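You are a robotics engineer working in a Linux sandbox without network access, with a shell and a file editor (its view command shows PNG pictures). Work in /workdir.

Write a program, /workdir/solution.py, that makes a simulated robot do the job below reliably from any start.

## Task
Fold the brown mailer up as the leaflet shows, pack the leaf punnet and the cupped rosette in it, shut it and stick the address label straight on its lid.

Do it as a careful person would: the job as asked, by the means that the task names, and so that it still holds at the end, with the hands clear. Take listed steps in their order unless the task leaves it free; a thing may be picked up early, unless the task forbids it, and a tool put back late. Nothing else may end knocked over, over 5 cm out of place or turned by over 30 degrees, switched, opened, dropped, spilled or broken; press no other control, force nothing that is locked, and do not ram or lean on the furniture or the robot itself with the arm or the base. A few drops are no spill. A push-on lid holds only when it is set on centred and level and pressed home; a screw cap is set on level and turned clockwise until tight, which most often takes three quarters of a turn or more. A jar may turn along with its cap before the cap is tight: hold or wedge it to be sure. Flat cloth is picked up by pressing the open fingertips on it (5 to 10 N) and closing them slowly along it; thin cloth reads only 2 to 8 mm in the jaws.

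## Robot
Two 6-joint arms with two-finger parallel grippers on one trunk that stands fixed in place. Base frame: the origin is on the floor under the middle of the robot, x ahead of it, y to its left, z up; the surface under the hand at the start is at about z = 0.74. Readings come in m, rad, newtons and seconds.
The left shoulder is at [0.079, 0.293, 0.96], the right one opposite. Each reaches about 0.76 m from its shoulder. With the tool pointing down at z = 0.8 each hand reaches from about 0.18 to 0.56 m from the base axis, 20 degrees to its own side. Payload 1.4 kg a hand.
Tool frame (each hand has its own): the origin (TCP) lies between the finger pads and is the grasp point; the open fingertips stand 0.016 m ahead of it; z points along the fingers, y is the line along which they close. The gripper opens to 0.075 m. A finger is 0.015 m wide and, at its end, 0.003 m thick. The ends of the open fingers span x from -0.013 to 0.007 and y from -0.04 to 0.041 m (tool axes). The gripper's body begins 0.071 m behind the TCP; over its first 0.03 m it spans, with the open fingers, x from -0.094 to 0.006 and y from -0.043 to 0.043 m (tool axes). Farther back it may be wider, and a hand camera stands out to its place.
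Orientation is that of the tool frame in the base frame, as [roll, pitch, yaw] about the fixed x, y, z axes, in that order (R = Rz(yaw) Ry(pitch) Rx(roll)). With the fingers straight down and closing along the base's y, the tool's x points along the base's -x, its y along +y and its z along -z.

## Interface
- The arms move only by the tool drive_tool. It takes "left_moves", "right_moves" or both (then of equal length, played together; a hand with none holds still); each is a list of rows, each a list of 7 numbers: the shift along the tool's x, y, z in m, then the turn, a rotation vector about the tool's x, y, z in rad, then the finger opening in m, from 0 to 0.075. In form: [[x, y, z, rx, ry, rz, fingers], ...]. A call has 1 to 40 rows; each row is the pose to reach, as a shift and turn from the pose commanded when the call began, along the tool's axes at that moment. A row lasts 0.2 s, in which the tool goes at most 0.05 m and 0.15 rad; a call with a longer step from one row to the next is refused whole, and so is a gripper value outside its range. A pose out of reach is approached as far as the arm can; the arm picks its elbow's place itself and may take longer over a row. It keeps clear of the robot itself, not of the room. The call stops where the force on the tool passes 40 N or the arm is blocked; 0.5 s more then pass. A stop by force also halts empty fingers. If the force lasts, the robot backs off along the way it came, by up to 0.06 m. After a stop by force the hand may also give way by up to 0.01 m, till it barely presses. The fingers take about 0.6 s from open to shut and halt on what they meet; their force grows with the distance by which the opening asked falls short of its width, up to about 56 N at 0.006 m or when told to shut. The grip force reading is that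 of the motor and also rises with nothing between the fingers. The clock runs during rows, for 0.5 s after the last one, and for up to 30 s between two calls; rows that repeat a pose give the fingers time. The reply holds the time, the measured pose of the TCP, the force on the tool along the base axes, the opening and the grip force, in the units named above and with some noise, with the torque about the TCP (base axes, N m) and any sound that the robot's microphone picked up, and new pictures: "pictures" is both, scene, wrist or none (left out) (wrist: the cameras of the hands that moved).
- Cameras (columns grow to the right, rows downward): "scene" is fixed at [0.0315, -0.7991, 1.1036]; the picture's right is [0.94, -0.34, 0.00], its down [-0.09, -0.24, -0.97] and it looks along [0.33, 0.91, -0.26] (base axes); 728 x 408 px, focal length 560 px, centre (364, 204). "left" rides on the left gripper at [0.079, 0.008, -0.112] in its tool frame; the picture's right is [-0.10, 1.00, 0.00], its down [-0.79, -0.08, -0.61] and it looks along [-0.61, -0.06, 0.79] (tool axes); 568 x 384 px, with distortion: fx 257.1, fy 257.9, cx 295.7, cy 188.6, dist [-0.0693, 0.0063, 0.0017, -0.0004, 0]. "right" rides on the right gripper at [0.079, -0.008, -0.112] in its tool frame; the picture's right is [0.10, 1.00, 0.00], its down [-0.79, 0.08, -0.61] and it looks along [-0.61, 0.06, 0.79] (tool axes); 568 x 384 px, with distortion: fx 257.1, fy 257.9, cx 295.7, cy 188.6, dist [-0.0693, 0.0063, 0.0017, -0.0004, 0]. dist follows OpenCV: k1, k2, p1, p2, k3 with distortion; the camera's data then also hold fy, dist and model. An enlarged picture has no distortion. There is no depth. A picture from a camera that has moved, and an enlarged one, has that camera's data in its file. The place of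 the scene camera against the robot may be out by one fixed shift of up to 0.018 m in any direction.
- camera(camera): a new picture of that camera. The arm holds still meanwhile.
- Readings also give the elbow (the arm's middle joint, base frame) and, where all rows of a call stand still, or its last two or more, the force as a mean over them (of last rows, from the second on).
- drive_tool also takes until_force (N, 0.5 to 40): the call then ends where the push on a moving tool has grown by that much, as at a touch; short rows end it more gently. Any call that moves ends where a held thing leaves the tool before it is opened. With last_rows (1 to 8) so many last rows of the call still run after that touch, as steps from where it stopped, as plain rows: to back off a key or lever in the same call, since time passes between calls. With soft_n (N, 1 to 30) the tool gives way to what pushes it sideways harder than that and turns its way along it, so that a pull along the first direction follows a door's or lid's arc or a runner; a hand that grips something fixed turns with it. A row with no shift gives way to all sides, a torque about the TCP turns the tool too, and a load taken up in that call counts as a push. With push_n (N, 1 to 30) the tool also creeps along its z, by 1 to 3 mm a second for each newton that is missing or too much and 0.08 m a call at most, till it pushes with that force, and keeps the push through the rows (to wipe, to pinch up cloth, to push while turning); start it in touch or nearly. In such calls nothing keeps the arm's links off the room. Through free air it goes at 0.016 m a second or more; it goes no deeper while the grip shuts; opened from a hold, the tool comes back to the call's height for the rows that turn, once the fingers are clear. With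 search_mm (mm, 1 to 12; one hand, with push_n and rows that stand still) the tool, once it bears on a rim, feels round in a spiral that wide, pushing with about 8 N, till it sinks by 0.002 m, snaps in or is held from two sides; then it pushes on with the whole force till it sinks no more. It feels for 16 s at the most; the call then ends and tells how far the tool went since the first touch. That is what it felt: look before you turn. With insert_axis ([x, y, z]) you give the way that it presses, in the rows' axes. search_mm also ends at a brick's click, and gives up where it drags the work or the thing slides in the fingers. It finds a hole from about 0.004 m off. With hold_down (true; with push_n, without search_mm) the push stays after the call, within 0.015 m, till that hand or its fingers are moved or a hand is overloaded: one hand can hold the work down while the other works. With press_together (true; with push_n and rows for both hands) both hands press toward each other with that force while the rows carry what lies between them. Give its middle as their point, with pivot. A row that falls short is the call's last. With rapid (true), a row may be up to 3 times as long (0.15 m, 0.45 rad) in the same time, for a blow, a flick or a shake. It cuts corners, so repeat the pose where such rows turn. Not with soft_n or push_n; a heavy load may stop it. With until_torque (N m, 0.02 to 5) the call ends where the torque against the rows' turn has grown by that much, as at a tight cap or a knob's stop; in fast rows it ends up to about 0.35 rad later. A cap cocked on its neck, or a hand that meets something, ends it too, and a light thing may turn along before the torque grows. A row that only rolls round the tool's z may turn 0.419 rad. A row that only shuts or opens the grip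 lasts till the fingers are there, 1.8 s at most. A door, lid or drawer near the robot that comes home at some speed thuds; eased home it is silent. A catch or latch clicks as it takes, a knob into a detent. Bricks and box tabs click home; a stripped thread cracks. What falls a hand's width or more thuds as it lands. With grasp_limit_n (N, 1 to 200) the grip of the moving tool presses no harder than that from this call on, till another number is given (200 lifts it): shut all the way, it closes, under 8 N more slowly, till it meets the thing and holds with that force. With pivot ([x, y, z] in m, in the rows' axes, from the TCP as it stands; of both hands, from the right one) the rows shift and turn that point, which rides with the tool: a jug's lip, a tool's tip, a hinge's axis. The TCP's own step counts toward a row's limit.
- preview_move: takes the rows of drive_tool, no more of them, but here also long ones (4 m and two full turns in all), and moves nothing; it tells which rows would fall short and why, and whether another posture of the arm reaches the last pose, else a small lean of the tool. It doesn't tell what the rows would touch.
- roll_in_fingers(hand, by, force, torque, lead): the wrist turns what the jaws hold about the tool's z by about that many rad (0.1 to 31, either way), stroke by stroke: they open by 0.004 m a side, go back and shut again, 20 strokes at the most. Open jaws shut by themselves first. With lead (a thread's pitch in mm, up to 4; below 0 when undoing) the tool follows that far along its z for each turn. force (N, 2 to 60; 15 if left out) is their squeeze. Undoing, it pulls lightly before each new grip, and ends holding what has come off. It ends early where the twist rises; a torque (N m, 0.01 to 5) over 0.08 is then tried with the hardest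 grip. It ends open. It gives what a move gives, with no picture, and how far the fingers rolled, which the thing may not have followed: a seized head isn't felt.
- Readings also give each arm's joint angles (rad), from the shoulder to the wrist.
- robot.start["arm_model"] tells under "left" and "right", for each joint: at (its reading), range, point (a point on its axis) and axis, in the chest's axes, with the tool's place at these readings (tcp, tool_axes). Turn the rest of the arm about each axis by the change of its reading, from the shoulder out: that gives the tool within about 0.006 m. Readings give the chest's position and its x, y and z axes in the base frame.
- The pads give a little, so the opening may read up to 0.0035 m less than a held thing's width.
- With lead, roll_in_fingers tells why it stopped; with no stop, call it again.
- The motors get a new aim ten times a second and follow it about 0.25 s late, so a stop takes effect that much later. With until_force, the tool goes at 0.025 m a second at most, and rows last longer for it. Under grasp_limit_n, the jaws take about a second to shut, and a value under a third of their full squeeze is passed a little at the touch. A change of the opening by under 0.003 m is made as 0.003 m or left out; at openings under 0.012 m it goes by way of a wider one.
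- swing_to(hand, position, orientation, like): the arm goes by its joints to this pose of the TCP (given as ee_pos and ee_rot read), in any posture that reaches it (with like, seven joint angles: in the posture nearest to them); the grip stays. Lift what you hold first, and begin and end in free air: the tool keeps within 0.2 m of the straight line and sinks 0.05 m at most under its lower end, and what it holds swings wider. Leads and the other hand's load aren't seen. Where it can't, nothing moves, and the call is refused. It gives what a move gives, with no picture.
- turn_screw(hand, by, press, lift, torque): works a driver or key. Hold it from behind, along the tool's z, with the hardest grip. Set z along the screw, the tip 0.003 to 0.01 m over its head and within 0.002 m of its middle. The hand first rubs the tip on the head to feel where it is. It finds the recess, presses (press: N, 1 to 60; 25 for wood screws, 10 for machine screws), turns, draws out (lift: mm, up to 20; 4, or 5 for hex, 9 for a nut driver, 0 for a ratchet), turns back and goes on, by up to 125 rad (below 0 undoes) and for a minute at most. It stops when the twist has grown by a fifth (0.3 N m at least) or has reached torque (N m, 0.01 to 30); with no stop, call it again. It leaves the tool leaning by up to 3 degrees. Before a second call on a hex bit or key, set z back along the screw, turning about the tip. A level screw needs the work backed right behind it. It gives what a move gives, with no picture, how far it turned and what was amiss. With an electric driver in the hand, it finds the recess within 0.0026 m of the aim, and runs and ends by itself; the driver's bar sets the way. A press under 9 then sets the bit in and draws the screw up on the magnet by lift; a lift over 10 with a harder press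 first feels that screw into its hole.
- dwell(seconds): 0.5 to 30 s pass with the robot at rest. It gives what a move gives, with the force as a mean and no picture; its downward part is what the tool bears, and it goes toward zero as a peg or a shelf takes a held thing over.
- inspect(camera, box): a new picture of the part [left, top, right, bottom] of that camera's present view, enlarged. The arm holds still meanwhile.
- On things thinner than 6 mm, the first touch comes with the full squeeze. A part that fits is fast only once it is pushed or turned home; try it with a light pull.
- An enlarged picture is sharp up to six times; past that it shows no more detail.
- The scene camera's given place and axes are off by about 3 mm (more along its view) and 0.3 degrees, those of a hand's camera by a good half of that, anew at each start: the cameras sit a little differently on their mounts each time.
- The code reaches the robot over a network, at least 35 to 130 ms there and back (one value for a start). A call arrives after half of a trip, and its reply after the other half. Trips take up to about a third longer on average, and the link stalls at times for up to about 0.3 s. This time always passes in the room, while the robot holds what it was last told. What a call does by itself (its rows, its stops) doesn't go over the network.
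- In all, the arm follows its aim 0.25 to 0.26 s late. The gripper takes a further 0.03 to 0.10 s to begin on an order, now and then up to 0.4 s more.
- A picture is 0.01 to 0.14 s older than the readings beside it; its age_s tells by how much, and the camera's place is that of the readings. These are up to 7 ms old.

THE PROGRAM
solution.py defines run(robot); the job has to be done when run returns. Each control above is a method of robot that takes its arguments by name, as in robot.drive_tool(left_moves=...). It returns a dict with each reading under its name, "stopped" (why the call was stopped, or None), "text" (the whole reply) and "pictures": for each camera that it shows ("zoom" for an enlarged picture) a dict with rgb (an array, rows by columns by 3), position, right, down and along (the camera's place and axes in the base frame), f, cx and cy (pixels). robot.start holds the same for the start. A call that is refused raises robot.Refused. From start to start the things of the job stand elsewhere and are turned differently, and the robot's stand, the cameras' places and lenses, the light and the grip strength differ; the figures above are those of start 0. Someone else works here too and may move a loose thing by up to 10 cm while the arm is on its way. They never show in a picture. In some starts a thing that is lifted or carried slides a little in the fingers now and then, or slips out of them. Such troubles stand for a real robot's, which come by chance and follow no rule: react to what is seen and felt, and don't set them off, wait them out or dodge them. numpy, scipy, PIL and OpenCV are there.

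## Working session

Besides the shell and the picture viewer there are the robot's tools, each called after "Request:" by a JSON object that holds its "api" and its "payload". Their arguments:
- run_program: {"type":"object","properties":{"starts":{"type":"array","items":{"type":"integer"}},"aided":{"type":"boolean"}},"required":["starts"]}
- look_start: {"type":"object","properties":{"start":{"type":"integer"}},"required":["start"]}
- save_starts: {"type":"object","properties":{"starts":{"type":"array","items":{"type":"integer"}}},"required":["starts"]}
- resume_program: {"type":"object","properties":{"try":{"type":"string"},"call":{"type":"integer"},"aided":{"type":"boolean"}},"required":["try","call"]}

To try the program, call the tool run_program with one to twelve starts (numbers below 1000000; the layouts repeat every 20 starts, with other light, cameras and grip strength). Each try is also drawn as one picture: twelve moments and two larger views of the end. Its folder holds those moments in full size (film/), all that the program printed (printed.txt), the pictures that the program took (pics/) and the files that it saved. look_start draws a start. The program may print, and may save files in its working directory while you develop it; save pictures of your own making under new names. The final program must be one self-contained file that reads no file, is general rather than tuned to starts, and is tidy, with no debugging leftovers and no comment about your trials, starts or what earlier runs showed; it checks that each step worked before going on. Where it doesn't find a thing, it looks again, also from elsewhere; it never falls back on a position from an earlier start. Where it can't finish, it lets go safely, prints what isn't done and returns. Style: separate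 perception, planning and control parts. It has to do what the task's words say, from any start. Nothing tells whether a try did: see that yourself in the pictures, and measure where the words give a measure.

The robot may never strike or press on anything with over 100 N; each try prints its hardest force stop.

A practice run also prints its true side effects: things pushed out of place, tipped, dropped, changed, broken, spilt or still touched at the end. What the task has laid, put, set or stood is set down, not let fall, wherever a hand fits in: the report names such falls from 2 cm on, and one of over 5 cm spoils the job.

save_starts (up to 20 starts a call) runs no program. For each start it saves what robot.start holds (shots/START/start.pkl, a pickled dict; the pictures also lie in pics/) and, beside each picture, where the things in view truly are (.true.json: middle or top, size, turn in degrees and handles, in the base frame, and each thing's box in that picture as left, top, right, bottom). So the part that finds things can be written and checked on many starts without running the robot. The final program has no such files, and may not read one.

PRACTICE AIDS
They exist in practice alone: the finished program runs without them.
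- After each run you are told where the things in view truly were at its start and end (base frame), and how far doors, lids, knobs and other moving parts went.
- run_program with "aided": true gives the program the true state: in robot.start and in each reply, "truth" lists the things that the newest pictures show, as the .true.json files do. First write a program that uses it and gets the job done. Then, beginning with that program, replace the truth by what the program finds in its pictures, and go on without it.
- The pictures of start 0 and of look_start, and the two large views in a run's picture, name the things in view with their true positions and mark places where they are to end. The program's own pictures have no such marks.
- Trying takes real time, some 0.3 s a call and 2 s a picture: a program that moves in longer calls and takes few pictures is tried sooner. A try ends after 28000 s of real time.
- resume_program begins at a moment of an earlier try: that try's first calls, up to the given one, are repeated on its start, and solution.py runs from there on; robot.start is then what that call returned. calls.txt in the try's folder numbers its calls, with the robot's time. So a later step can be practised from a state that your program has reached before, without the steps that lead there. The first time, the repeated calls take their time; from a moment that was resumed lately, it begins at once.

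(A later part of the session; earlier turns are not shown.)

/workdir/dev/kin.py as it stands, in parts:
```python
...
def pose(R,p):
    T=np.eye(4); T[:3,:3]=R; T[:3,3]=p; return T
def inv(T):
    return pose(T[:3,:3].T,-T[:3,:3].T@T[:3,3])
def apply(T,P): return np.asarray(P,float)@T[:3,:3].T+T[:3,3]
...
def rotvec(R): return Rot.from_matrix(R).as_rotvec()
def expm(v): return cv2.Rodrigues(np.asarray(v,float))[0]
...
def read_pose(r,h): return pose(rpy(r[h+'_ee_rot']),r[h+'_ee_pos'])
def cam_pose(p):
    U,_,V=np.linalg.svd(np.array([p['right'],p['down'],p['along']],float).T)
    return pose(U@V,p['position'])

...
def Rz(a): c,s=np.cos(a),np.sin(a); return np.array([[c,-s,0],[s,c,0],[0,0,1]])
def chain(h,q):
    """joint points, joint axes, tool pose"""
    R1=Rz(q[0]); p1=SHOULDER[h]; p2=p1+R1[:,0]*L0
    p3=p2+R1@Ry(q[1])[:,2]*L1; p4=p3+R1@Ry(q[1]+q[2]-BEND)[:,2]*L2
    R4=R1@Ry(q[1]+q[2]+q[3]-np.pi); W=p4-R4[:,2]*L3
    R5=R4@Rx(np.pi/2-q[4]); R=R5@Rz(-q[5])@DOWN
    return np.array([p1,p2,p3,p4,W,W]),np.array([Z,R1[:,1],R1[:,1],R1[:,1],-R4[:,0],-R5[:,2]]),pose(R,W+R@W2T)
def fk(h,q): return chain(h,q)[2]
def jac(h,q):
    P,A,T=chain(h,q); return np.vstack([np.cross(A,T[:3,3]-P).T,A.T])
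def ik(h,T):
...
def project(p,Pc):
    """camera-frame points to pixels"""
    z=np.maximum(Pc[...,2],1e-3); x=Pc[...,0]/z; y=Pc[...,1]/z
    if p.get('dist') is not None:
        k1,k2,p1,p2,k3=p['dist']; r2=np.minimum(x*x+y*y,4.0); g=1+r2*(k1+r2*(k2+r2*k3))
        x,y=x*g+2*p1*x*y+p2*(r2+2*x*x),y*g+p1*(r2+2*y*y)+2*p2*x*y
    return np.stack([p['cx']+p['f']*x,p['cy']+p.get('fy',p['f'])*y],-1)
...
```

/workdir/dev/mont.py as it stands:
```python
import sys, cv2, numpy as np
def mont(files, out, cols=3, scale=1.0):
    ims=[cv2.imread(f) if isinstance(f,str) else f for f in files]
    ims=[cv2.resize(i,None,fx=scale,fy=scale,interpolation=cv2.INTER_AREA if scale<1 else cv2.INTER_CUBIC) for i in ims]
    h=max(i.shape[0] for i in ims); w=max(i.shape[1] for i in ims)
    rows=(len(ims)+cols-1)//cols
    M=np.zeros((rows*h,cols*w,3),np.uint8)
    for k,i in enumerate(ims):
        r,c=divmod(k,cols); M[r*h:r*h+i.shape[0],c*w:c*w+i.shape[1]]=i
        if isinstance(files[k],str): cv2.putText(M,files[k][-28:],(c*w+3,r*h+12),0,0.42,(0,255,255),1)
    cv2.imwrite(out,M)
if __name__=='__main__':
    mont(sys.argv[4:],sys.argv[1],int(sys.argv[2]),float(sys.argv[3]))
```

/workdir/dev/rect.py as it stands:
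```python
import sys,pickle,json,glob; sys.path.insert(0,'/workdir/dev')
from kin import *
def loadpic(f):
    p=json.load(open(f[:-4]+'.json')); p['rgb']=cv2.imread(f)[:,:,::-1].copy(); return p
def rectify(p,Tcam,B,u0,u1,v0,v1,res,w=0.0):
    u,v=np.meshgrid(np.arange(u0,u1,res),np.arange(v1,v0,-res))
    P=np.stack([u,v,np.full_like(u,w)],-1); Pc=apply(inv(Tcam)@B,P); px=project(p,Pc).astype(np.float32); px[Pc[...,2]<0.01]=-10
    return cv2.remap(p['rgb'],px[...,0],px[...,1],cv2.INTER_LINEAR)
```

```bash
cd /workdir
cat > dev/flat.py <<'E'
from rect import *
HALF=np.array([(0,265),(48,265),(54,263.7),(61.4,258.6),(66.2,251),(67.6,245),(67.6,208),(72.7,208),(72.7,201.4),(126.3,182.1),(126.3,155.8),(117.6,144.1),(106,131.8),(98.7,125.7),(90.6,120.7),(81,117.1),(72.5,116.4),(72.3,112.9),(79.8,112.9),(80.5,110.2),(100.3,109.3),(125.1,94.6),(125.1,56.9),(121.3,53.3),(125,50.6),(147.6,50.6),(147.6,46.5),(214.6,43.7),(214.6,10),(214.6,-10),(214.6,-43.7),(147.6,-46.5),(147.6,-50.6),(125,-50.6),(121.3,-53.3),(125.1,-56.9),(125.1,-94.6),(100.3,-109.3),(80.5,-110.2),(79.8,-112.9),(11.5,-112.9),(8,-104),(0,-101)])/1000
def edge_samples(step=0.003):
    P,N=[],[]
    def poly(V):
        for a,b in zip(V[:-1],V[1:]):
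            L=np.linalg.norm(b-a)
            if L<0.007 or (abs(a[0]-0.2146)<1e-4 and abs(a[1]-0.01)<1e-4): continue
            d=(b-a)/L; n=max(1,int((L-0.002)/step))
            for k in range(n): P.append(a+d*(0.001+(L-0.002)*(k+0.5)/n)); N.append([-d[1],d[0]])
    poly(HALF); poly(np.array([(74,11.3),(74,-11.3),(79.3,-11.3),(79.3,11.3),(74,11.3)])/1000)
    P,N=np.array(P),np.array(N); P=np.r_[P,P*[-1,1]]; N=np.r_[N,N*[-1,1]]
    return np.c_[P,np.zeros(len(P))],np.c_[N,np.zeros(len(P))]
EP,EN=edge_samples()
def samp(g,px):
    px=px.astype(np.float32); sh=px.shape[:-1]; px=px.reshape(-1,1,2) if px.ndim==2 else px.reshape(-1,sh[-1],2)
    return cv2.remap(g,px[...,0],px[...,1],cv2.INTER_LINEAR,borderMode=cv2.BORDER_REPLICATE).reshape(sh)
def finger_mask(p):
    m=np.ones(p['rgb'].shape[:2],np.uint8); g=p['rgb'].astype(np.float32)
    s=(g[...,0]-g[...,2])/(g[...,0]+g[...,2]+10); d=(cv2.GaussianBlur(s,(0,0),1.5)<0.08).astype(np.uint8); d[:130]=0
    d[265:]=1
    return cv2.dilate(d,np.ones((9,9)))==0
def fit_flat(p,M,coarse=True):
    """M: blank->camera"""
    g=np.log(cv2.GaussianBlur(p['rgb'][...,0].astype(np.float32)+p['rgb'][...,1],(0,0),0.7)+20); H,W=g.shape
    ok=finger_mask(p); ok[:4]=ok[-4:]=False; ok[:,:4]=ok[:,-4:]=False; okf=ok.astype(np.float32)
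    def look(M):
        Pc=apply(M,EP); px=project(p,Pc); T=np.cross(EN,Z); t=project(p,apply(M,EP+T*1e-3))-px; t/=np.linalg.norm(t,axis=1)[:,None]+1e-9
        n=np.c_[-t[:,1],t[:,0]]; n*=np.sign(((project(p,apply(M,EP+EN*1e-3))-px)*n).sum(1))[:,None]
        vis=(Pc[:,2]>0.03)&(np.hypot(Pc[:,0],Pc[:,1])<1.7*Pc[:,2])
        return px,n,vis
    if coarse:
        gb=cv2.GaussianBlur(g,(0,0),2.5); best=None
        G=np.radians(np.arange(-8,8.1,0.8))
        for rz in np.radians([-6,-4,-2,0,2,4,6]):
            for rx in G:
                for ry in G:
                    M2=pose(expm([rx,ry,rz]),[0,0,0])@M; Pc=apply(M2,EP[::4]); a=project(p,Pc); b=project(p,apply(M2,EP[::4]+EN[::4]*1e-3))-a; b*=4/(np.linalg.norm(b,axis=1)[:,None]+1e-9)
                    s=(np.clip(samp(gb,a-b)-samp(gb,a+b),-0.1,0.25)*samp(okf,a)*(Pc[:,2]>0.03)).sum()
                    if best is None or s>best[0]: best=(s,M2)
        M=best[1]
    for R in (10,8,6,5,4,3,3,2,2):
        px,n,vis=look(M); vis&=samp(okf,px)>0.99
        o=np.arange(-R-1,R+1.01,0.5); prof=samp(g,px[:,None]+o[None,:,None]*n[:,None]); d=prof[:,:-4]-prof[:,4:]; o=o[2:-2]
        k=np.clip(d.argmax(1),1,len(o)-2); i=np.arange(len(k)); a,b,c=d[i,k-1],d[i,k],d[i,k+1]
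        off=o[k]+0.5*np.clip(0.5*(a-c)/np.minimum(a-2*b+c,-1e-6),-1,1); use=vis&(b>0.05)
        J=np.zeros((len(px),6))
        for j in range(6):
            e=np.zeros(6); e[j]=1e-4; J[:,j]=((project(p,apply(pose(expm(e[3:]),e[:3])@M,EP))-px)*n).sum(1)/1e-4
        x=np.zeros(6)
        for _ in range(5):
            r=off-J@x; w=use/(1+(r/(0.2*R+0.1))**2); A=J.T@(J*w[:,None])+np.diag([1e4]*3+[1e2]*3); x=np.linalg.solve(A,J.T@(w*off))
        M=pose(expm(x[3:]),x[:3])@M
    inl=use&(np.abs(r)<1)
    return M,dict(n=int(inl.sum()),vis=int(vis.sum()),rms=float(np.sqrt(np.mean(r[inl]**2))) if inl.any() else 9,A=A,px=px,inl=inl,vism=vis,r=r,n2=n)
MOUNT={'left':pose(np.array([[-0.105,0.9944,0],[-0.785,-0.083,-0.6139],[-0.6104,-0.0645,0.7894]]).T,[0.079,0.008,-0.112])}
E
cat > dev/cal1.py <<'E'
from flat import *
np.set_printoptions(precision=2,suppress=True,linewidth=150)
run=sys.argv[1]; L=pickle.load(open(run+'/log.pkl','rb'))
m=[t for t in L[0][1]['truth'] if t['name']=='brown mailer'][0]; B=pose(Rz(np.radians(float(sys.argv[2]))),np.r_[m['centre'][:2],0.743])
out=[];ims=[]
for k,(cmd,r) in enumerate(L):
    for h in ('left','right'):
        if h in r['pictures'] and k>0:
            p=loadpic(f'{run}/pics/{k:03d}_{h}.png'); C=cam_pose(p); E=read_pose(r,h)
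            M,info=fit_flat(p,inv(C)@B); Ct=B@inv(M); Et=Ct@inv(C)@E
            out.append(dict(k=k,h=h,cmd=cmd[h],prev=L[k-1][0][h],qprev=ik(h,read_pose(L[k-1][1],h)),E=E,Et=Et,mount=inv(E)@C,M=M,info=info,F=r[h+'_contact_force'],Mo=r[h+'_moment']))
            if k%4==0: print(k,h,info['n'],info['vis'],round(info['rms'],2),'mm',(Et[:3,3]-E[:3,3])*1000,'deg',np.degrees(rotvec(Et[:3,:3]@E[:3,:3].T)),'dq',np.degrees(ik(h,Et)-ik(h,E)))
            im=p['rgb'][:,:,::-1].copy()
            for q,i in zip(info['px'][info['vism']],info['inl'][info['vism']]): cv2.circle(im,(int(round(q[0])),int(round(q[1]))),1,(0,255,0) if i else (0,0,255),-1)
            ims.append(im)
pickle.dump(out,open(run+'/cal.pkl','wb'))
from mont import mont
mont(ims[::8],'dev/a.png',3,0.9)
print(out[0]['mount'].round(4).tolist(),out[-1]['mount'].round(4).tolist())
E
cd dev; cd ..; time PYTHONPATH=dev python3 dev/cal1.py runs/004_start16 -84.7
```

```text
Traceback (most recent call last):
  File "/workdir/dev/cal1.py", line 1, in <module>
    from flat import *
  File "/workdir/dev/flat.py", line 1, in <module>
    from rect import *
  File "/workdir/dev/rect.py", line 2, in <module>
    from kin import *
  File "/workdir/dev/kin.py", line 2, in <module>
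    import cv2
ModuleNotFoundError: No module named 'cv2'

real	0m0.100s
user	0m0.142s
sys	0m0.016s
```

View /workdir/dev/a.png

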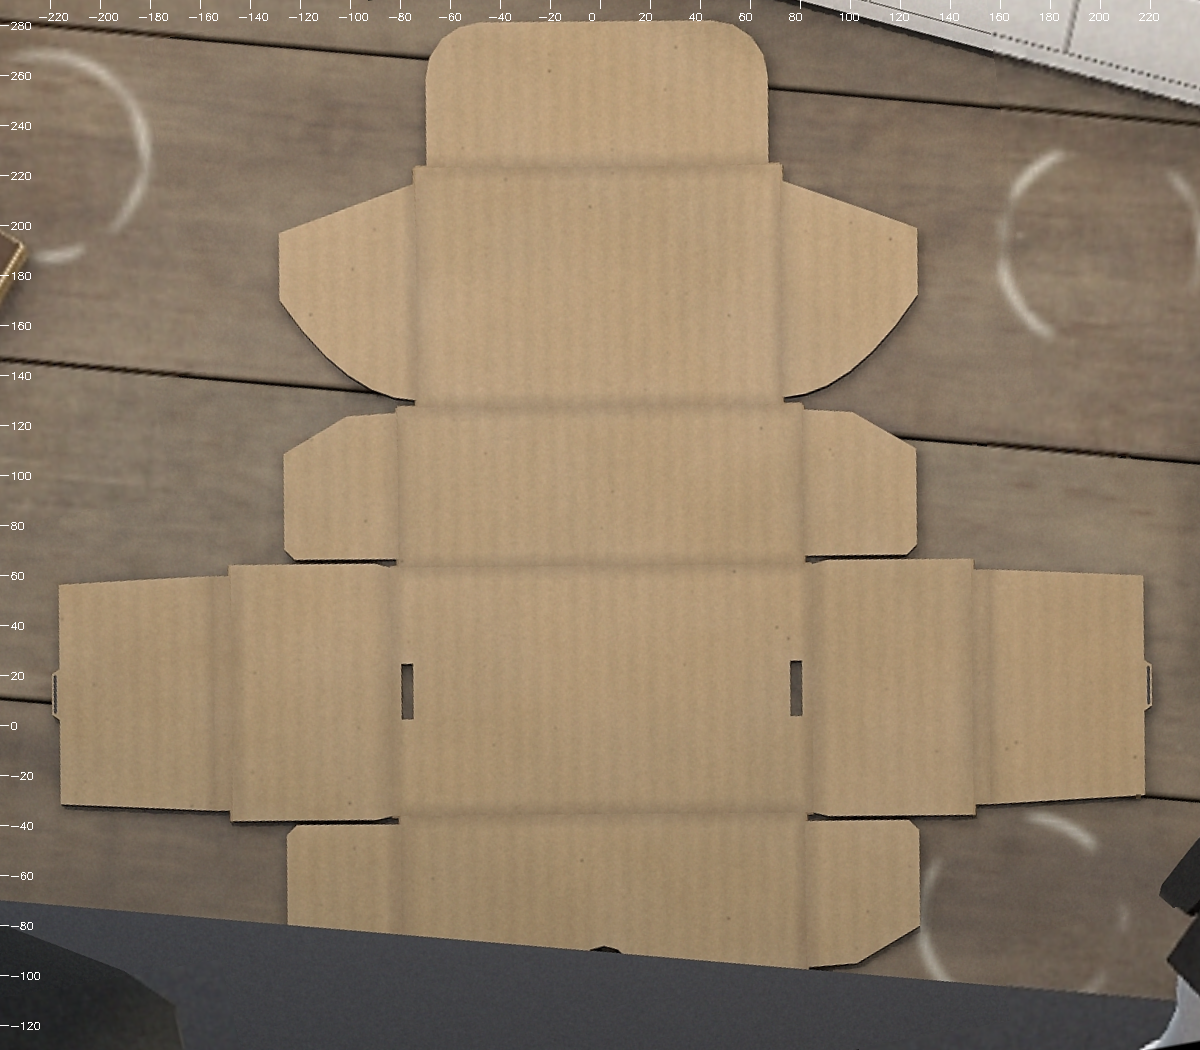

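```bash
cd /workdir; time python3 dev/cal1.py runs/004_start16 -84.7
```

```text
Traceback (most recent call last):
  File "/workdir/dev/cal1.py", line 11, in <module>
    out.append(dict(k=k,h=h,cmd=cmd[h],prev=L[k-1][0][h],qprev=ik(h,read_pose(L[k-1][1],h)),E=E,Et=Et,mount=inv(E)@C,M=M,info=info,F=r[h+'_contact_force'],Mo=r[h+'_moment']))
                                                                    ~~~~~~~~~^^^^^^^^^^^^^
  File "/workdir/dev/kin.py", line 21, in read_pose
    def read_pose(r,h): return pose(rpy(r[h+'_ee_rot']),r[h+'_ee_pos'])
                                        ~^^^^^^^^^^^^^
KeyError: 'right_ee_rot'

real	0m0.690s
user	0m0.822s
sys	0m0.055s
```

```bash
cd /workdir; sed -i "s/qprev=ik(h,read_pose(L\[k-1\]\[1\],h))/qprev=ik(h,read_pose([x[1] for x in L[:k] if h+'_ee_rot' in x[1]][-1],h))/" dev/cal1.py; time python3 dev/cal1.py runs/004_start16 -84.7
```

```text
8 right 269 300 0.29 mm [ 3.28 -2.98  2.08] deg [-1.29 -0.31  1.08] dq [ 0.14  0.46 -1.49  1.3   1.45 -0.77]Traceback (most recent call last):
  File "/workdir/dev/cal1.py", line 9, in <module>
    p=loadpic(f'{run}/pics/{k:03d}_{h}.png'); C=cam_pose(p); E=read_pose(r,h)
  File "/workdir/dev/rect.py", line 4, in loadpic
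    p=json.load(open(f[:-4]+'.json')); p['rgb']=cv2.imread(f)[:,:,::-1].copy(); return p
                ~~~~^^^^^^^^^^^^^^^^
FileNotFoundError: [Errno 2] No such file or directory: 'runs/004_start16/pics/010_right.json'

real	0m1.124s
user	0m1.263s
sys	0m0.043s
```

```bash
cd /workdir; ls runs/004_start16/pics | grep png | tr '\n' ' '; du -sh runs/*; head -12 runs/004_start16/calls.txt; cat runs/004_start16/printed.txt | head; df -h /workdir | tail -1
```

```text
000_left.png 000_right.png 000_scene.png 001_scene.png 002_zoom.png 003_zoom.png 004_zoom.png 005_zoom.png 006_zoom.png 007_zoom.png 008_right.png 009_right.png 011_right.png 012_right.png 013_right.png 015_right.png 016_right.png 017_right.png 019_right.png 020_right.png 022_right.png 023_right.png 025_right.png 026_right.png 027_right.png 029_right.png 030_right.png 032_right.png 033_right.png 035_right.png 036_right.png 038_right.png 039_right.png 041_right.png 042_right.png 044_right.png 045_right.png 047_right.png 048_right.png 049_right.png 051_right.png 052_right.png 054_right.png 055_right.png 057_right.png 058_right.png 061_left.png 063_left.png 064_left.png 066_left.png 067_left.png 068_left.png 069_left.png 071_left.png 072_left.png 073_left.png 075_left.png 076_left.png 077_left.png 078_left.png 080_left.png 081_left.png 082_left.png 083_left.png 085_left.png 086_left.png 087_left.png 088_left.png 090_left.png 091_left.png 092_left.png 093_left.png 095_left.png 096_left.png 097_left.png 098_left.png 100_left.png 101_left.png 102_left.png 103_left.png 104_left.png 105_left.png 8.2M	runs/002_start0
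25M	runs/003_start13
30M	runs/004_start16
1 3.7 s drive_tool
2 3.7 s inspect
3 3.8 s inspect
4 3.9 s inspect
5 3.9 s inspect
6 4.0 s inspect
7 4.0 s inspect
8 7.6 s drive_tool
9 12.4 s drive_tool
10 14.4 s drive_tool
11 17.4 s drive_tool
12 20.1 s drive_tool
/dev/vda        252G  1.5G   80G   2% /
```

```bash
cd /workdir; python3 - <<'E'
s=open('dev/cal1.py').read()
s=s.replace("out=[];ims=[]","out=[];ims=[];FS={h:sorted(glob.glob(f'{run}/pics/*_{h}.png'))[1:] for h in('left','right')}").replace("loadpic(f'{run}/pics/{k:03d}_{h}.png')","loadpic(FS[h].pop(0))")
open('dev/cal1.py','w').write(s)
E
time python3 dev/cal1.py runs/004_start16 -84.7
```

```text
8 right 269 300 0.29 mm [ 3.28 -2.98  2.08] deg [-1.29 -0.31  1.08] dq [ 0.14  0.46 -1.49  1.3   1.45 -0.77]
12 right 239 249 0.28 mm [ 1.85 -5.33  0.41] deg [-2.05  0.01  1.  ] dq [-0.13  0.5  -0.72  1.13  1.22 -1.51]
16 right 244 263 0.3 mm [ 2.18 -3.52 -0.31] deg [-1.69 -0.44  0.99] dq [ 0.19  0.51 -1.08  1.31  1.67 -0.94]
20 right 324 403 0.28 mm [ 3.24 -2.04  3.11] deg [-1.34 -0.08  1.  ] dq [ 0.24  0.48 -1.55  1.59  1.33 -0.77]
24 right 173 215 0.35 mm [ 4.38 -4.23  2.27] deg [-2.09 -0.1   0.9 ] dq [-0.24  0.83 -1.1   1.37  1.5  -1.14]
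28 right 273 322 0.27 mm [ 3.42 -3.55  0.72] deg [-1.49 -0.18  0.82] dq [-0.03  0.83 -1.47  1.27  1.38 -0.85]
32 right 263 297 0.28 mm [ 2.72 -4.5   2.24] deg [-1.85 -0.5   0.55] dq [-0.02  0.44 -0.72  1.24  1.68 -0.5 ]
36 right 269 281 0.27 mm [ 1.36 -2.48  0.99] deg [-1.36  0.07  0.78] dq [ 0.21  0.36 -1.26  1.55  1.32 -0.68]
40 right 344 396 0.25 mm [ 1.26 -2.4   1.58] deg [-1.41  0.03  0.8 ] dq [ 0.36  0.33 -0.99  1.29  1.3  -0.68]
48 left 254 285 0.3 mm [-0.38 -0.38 -1.18] deg [ 1.85 -2.59 -5.17] dq [-1.1   0.33 -0.62  0.02 -1.89  4.8 ]
52 left 183 219 0.38 mm [ 0.71 -0.32 -2.53] deg [ 0.46 -1.86 -5.73] dq [-0.97  0.84 -1.44  0.23 -1.87  4.75]
56 left 137 152 0.27 mm [ 2.48 -5.15  3.56] deg [ 2.57 -1.74 -4.82] dq [-0.77  0.39 -0.54 -0.14 -1.53  4.97]
60 left 281 290 0.36 mm [ 3.04 -2.07  0.07] deg [ 1.22 -2.16 -5.5 ] dq [-0.98  0.62 -1.14  0.27 -1.77  4.83]
64 left 156 186 0.3 mm [ 0.63 -0.27 -0.79] deg [ 1.52 -0.97 -5.6 ] dq [-1.03  0.63 -0.88  0.19 -1.69  4.62]
68 left 259 308 0.3 mm [-3.28 -0.55 -4.78] deg [ 0.59 -3.49 -5.55] dq [-1.5  -0.11  0.27 -0.85 -2.09  4.68]
72 left 171 217 0.24 mm [-2.58 -1.09 -4.47] deg [-0.14 -2.51 -6.09] dq [-1.3   0.09  0.1  -1.01 -1.85  4.83]
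76 left 223 271 0.32 mm [-1.61 -1.88 -2.35] deg [ 0.78 -2.32 -5.81] dq [-1.34  0.31 -0.49 -0.39 -1.98  4.62]
80 left 183 215 0.27 mm [-1.58  0.08 -1.94] deg [ 2.56 -1.63 -5.15] dq [-1.03  0.59 -0.77  0.23 -1.86  4.76]
[[0.0981, -0.7864, -0.6098, 0.0796], [0.9952, 0.077, 0.0607, -0.0077], [-0.0008, -0.6128, 0.7902, -0.1113], [0.0, 0.0, 0.0, 1.0]] [[-0.0975, -0.7868, -0.6095, 0.0785], [0.9952, -0.0776, -0.059, 0.0074], [-0.0009, -0.6123, 0.7906, -0.1118], [0.0, 0.0, 0.0, 1.0]]
real	0m25.869s
user	0m25.470s
sys	0m0.281s
```

```bash
cd /workdir; cat > dev/cal2.py <<'E'
from flat import *
from scipy.optimize import least_squares
np.set_printoptions(precision=2,suppress=True,linewidth=170)
O=pickle.load(open(sys.argv[1]+'/cal.pkl','rb'))
def grav(h,q):
    P,A,T=chain(h,q); ms=[(1.5,(P[1]+P[2])/2,1),(1.0,(P[2]+P[3])/2,2),(0.45,P[3]*0.4+P[4]*0.6,3),(0.35,P[4],4),(0.75,P[4]+T[:3,2]*0.07,5)]
    t=np.zeros(6)
    for m,c,j in ms:
        for i in range(j+1): t[i]+=A[i]@np.cross(c-P[i],[0,0,-9.81*m])
    return t
for h in ('right','left'):
    D=[o for o in O if o['h']==h and o['info']['n']>100]
    q=np.array([ik(h,o['E']) for o in D]); qc=np.array([ik(h,o['cmd']) for o in D]); qp=np.array([o['qprev'] for o in D]); G=np.array([grav(h,x) for x in q])
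    sg=np.tanh((q-qp)/0.01)
    print(h,len(D))
    for j in range(6):
        A=np.c_[np.ones(len(q)),sg[:,j],G[:,j]]; y=np.degrees(q-qc)[:,j]; x=np.linalg.lstsq(A,y,rcond=1e-6)[0]
        print(' read-cmd j',j+1,'const,sign,grav',x,'res',np.std(y-A@x).round(2),'G range',G[:,j].min().round(1),G[:,j].max().round(1))
    for name,use in (('off',[1,0,0,0,0,1]),('off+mount',[1,0,0,0,1,1]),('off+grav',[1,0,1,0,1,1]),('off+back',[1,1,0,0,1,1]),('off+back+grav',[1,1,1,0,1,1]),('all',[1,1,1,1,1,1])):
        U=np.repeat(use,6)
        def poses(x):
            x=x*U; return [pose(expm(x[33:36]*[0,0,1]),x[30:33])@fk(h,a+x[:6]+x[6:12]*s+x[12:18]*g+x[18:24]*(a-q.mean(0)))@pose(expm(x[27:30]),x[24:27]) for a,s,g in zip(q,sg,G)]
        def res(x):
            r=[]
            for o,T in zip(D,poses(x)):
                Dm=inv(T@o['mount'])@o['Et']@o['mount']; e=np.r_[Dm[:3,3],rotvec(Dm[:3,:3])]
                C=np.linalg.inv(o['info']['A'])*1.0+np.diag([0.0003**2]*3+[0.001**2]*3)
                r+=list(np.linalg.solve(np.linalg.cholesky(C),e))
            return np.r_[r,x[:24]/0.1,x[24:27]/0.002,x[27:30]/0.004,x[30:33]/0.001,x[33:]/0.01]
        x=least_squares(res,np.zeros(36),loss='soft_l1').x
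        e=np.array([o['Et'][:3,3]-T[:3,3] for o,T in zip(D,poses(x))])*1000
        print(' ',name,'tip sd',e.std(0),'cost',np.mean(res(x)**2).round(2))
        if name in('off+back+grav','all'): print('   off',np.degrees(x[:6]),'back',np.degrees(x[6:12]),'grav',np.degrees(x[12:18]),'scale%',x[18:24]*100,'mount',x[24:27]*1000,np.degrees(x[27:30]),'B',x[30:33]*1000,np.degrees(x[35]).round(2))
E
time python3 dev/cal2.py runs/004_start16
```

```text
right 36
 read-cmd j 1 const,sign,grav [ 0.01 -0.33  0.  ] res 0.14 G range 0.0 0.0
 read-cmd j 2 const,sign,grav [-0.59 -1.33  0.07] res 0.41 G range 3.5 11.6
 read-cmd j 3 const,sign,grav [ 2.07 -1.08 -0.38] res 0.22 G range 3.9 5.0
 read-cmd j 4 const,sign,grav [-0.06 -0.79  0.06] res 0.29 G range -0.4 0.4
 read-cmd j 5 const,sign,grav [-0.06 -0.83  1.  ] res 0.15 G range -0.3 0.3
 read-cmd j 6 const,sign,grav [ 0.   -0.67 -0.  ] res 0.14 G range -0.0 0.0
  off tip sd [1.1  1.14 0.91] cost 5.9
  off+mount tip sd [0.92 1.03 0.87] cost 4.87
  off+grav tip sd [0.87 0.86 0.83] cost 3.97
  off+back tip sd [0.86 0.73 0.75] cost 2.99
  off+back+grav tip sd [0.73 0.63 0.76] cost 2.34
   off [-1.04 -0.93 -0.2   0.66  1.45 -1.1 ] back [-0.15 -0.11  0.   -0.1  -0.09 -0.05] grav [-0.    0.08  0.14  0.76 -0.08 -0.  ] scale% [-0.  0.  0.  0.  0. -0.] mount [-0.49  0.84 -1.95] [-0.05 -0.12 -0.01] B [ 0.1   1.84 -0.23] 0.92
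  all tip sd [0.73 0.62 0.75] cost 2.28
   off [-1.02 -1.77  0.45  0.63  1.33 -1.11] back [-0.14 -0.1   0.01 -0.1  -0.09 -0.02] grav [-0.    0.19  0.    1.02  5.11  0.  ] scale% [-0.1  -1.46 -0.06  0.47  4.55 -0.14] mount [-0.52  0.82 -2.24] [-0.07 -0.1  -0.01] B [ 0.09  1.96 -0.42] 0.88
left 36
 read-cmd j 1 const,sign,grav [ 0.02 -0.39  0.  ] res 0.17 G range 0.0 0.0
 read-cmd j 2 const,sign,grav [-0.37 -1.66  0.05] res 0.63 G range 8.4 13.0
 read-cmd j 3 const,sign,grav [-0.44 -0.96  0.13] res 0.27 G range 4.6 5.5
 read-cmd j 4 const,sign,grav [ 0.05 -0.83 -0.23] res 0.21 G range -0.2 0.8
 read-cmd j 5 const,sign,grav [ 0.07 -0.56  2.06] res 0.12 G range -0.2 0.2
 read-cmd j 6 const,sign,grav [ 0.06 -0.87 -0.  ] res 0.12 G range -0.0 0.0
  off tip sd [0.93 1.01 0.87] cost 4.71
  off+mount tip sd [0.93 0.97 0.89] cost 4.64
  off+grav tip sd [0.9  0.81 0.78] cost 3.48
  off+back tip sd [0.57 0.52 0.57] cost 1.71
  off+back+grav tip sd [0.53 0.39 0.53] cost 1.25
   off [-0.96 -0.81  0.27 -0.32 -1.7   5.35] back [-0.18 -0.11 -0.05 -0.08 -0.11 -0.07] grav [-0.    0.07 -0.06  0.68  0.72 -0.  ] scale% [ 0. -0.  0. -0. -0. -0.] mount [0.09 0.05 0.99] [-0.01 -0.09  0.01] B [-0.41 -4.47 -0.37] 0.4
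  all tip sd [0.53 0.37 0.51] cost 1.22
   off [-0.98 -1.69  0.96 -0.46 -1.71  5.34] back [-0.18 -0.11 -0.05 -0.09 -0.11 -0.07] grav [-0.    0.15 -0.2   1.04  0.84  0.  ] scale% [-0.12 -0.76  0.25  0.75  0.11  0.01] mount [0.07 0.11 0.91] [-0.   -0.09  0.01] B [-0.42 -4.35  0.06] 0.4
real	0m37.415s
user	0m37.259s
sys	0m0.048s
```

```bash
cd /workdir
python3 - <<'E'
import sys; sys.path.insert(0,'/workdir/dev')
from flat import *
np.set_printoptions(precision=2,suppress=True,linewidth=170)
O=pickle.load(open('runs/004_start16/cal.pkl','rb'))
for h in ('right','left'):
    D=[o for o in O if o['h']==h]
    q=np.array([ik(h,o['E']) for o in D]); qc=np.array([ik(h,o['cmd']) for o in D])
    tau=np.array([jac(h,a).T@np.r_[o['F'],o['Mo']] for a,o in zip(q,D)])
    for j in range(6):
        A=np.c_[np.ones(len(q)),(q-qc)[:,j]]; x=np.linalg.lstsq(A,tau[:,j],rcond=None)[0]; print(h,j+1,x,np.std(tau[:,j]-A@x).round(3),np.std(tau[:,j]).round(2))
    qp=np.array([o['qprev'] for o in D]); i=np.argsort((q-qp)[:,1])
    print(np.degrees((q-qp)[i,1]).round(0)); print(np.degrees((q-qc)[i,1]).round(1))
E
```

```text
right 1 [-0.02  5.82] 0.222 0.23
right 2 [  0.08 -10.43] 0.243 0.34
right 3 [-0.2  51.53] 0.38 0.99
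right 4 [ -0.01 -24.63] 0.618 0.71
right 5 [0.   2.98] 0.115 0.12
right 6 [-0.01 -0.03] 0.086 0.09
[-32. -32. -28. -23. -22. -13. -12. -11. -10. -10.  -9.  -8.  -8.  -4.  -4.  -1.  -1.  -1.  -1.  -0.   0.   2.   2.   3.   6.   6.   7.  10.  14.  18.  19.  21.  21.
  27.  33.  45.]
[ 0.5  1.3  1.1  1.3  0.6  1.5  1.3  1.3  1.2  1.4  1.3  1.1  1.2  1.2  1.6  1.2  1.5  1.6  1.4 -1.1  1.3 -1.6 -1.  -1.  -1.5 -1.3 -1.4 -1.3 -1.7 -1.2 -1.5 -1.4 -0.7
 -1.  -1.4 -1.3]
left 1 [ 0.02 10.08] 0.322 0.33
left 2 [  0.29 -13.64] 0.404 0.56
left 3 [-0.09 63.49] 0.411 1.17
left 4 [  0.03 -43.47] 0.75 0.98
left 5 [-0.04  1.89] 0.105 0.11
left 6 [0.01 1.45] 0.1 0.1
[-31. -25. -19. -15. -13. -13. -13. -12. -11.  -8.  -6.  -6.  -6.  -4.  -2.  -1.  -1.  -0.  -0.  -0.   0.   0.   2.   3.   6.   8.   8.  10.  15.  17.  18.  20.  21.
  28.  30.  40.]
[ 1.8  1.8  1.7  1.9  2.   1.5  1.6  1.6  1.4  2.1  1.7  1.9  2.   2.1  2.5  1.8  1.8  1.5  1.2 -0.9 -1.3  2.  -1.4 -1.4 -1.9 -1.2 -1.6 -1.3 -1.7 -1.8 -1.9 -1.3 -1.2
 -1.4 -1.7 -1.3]
```

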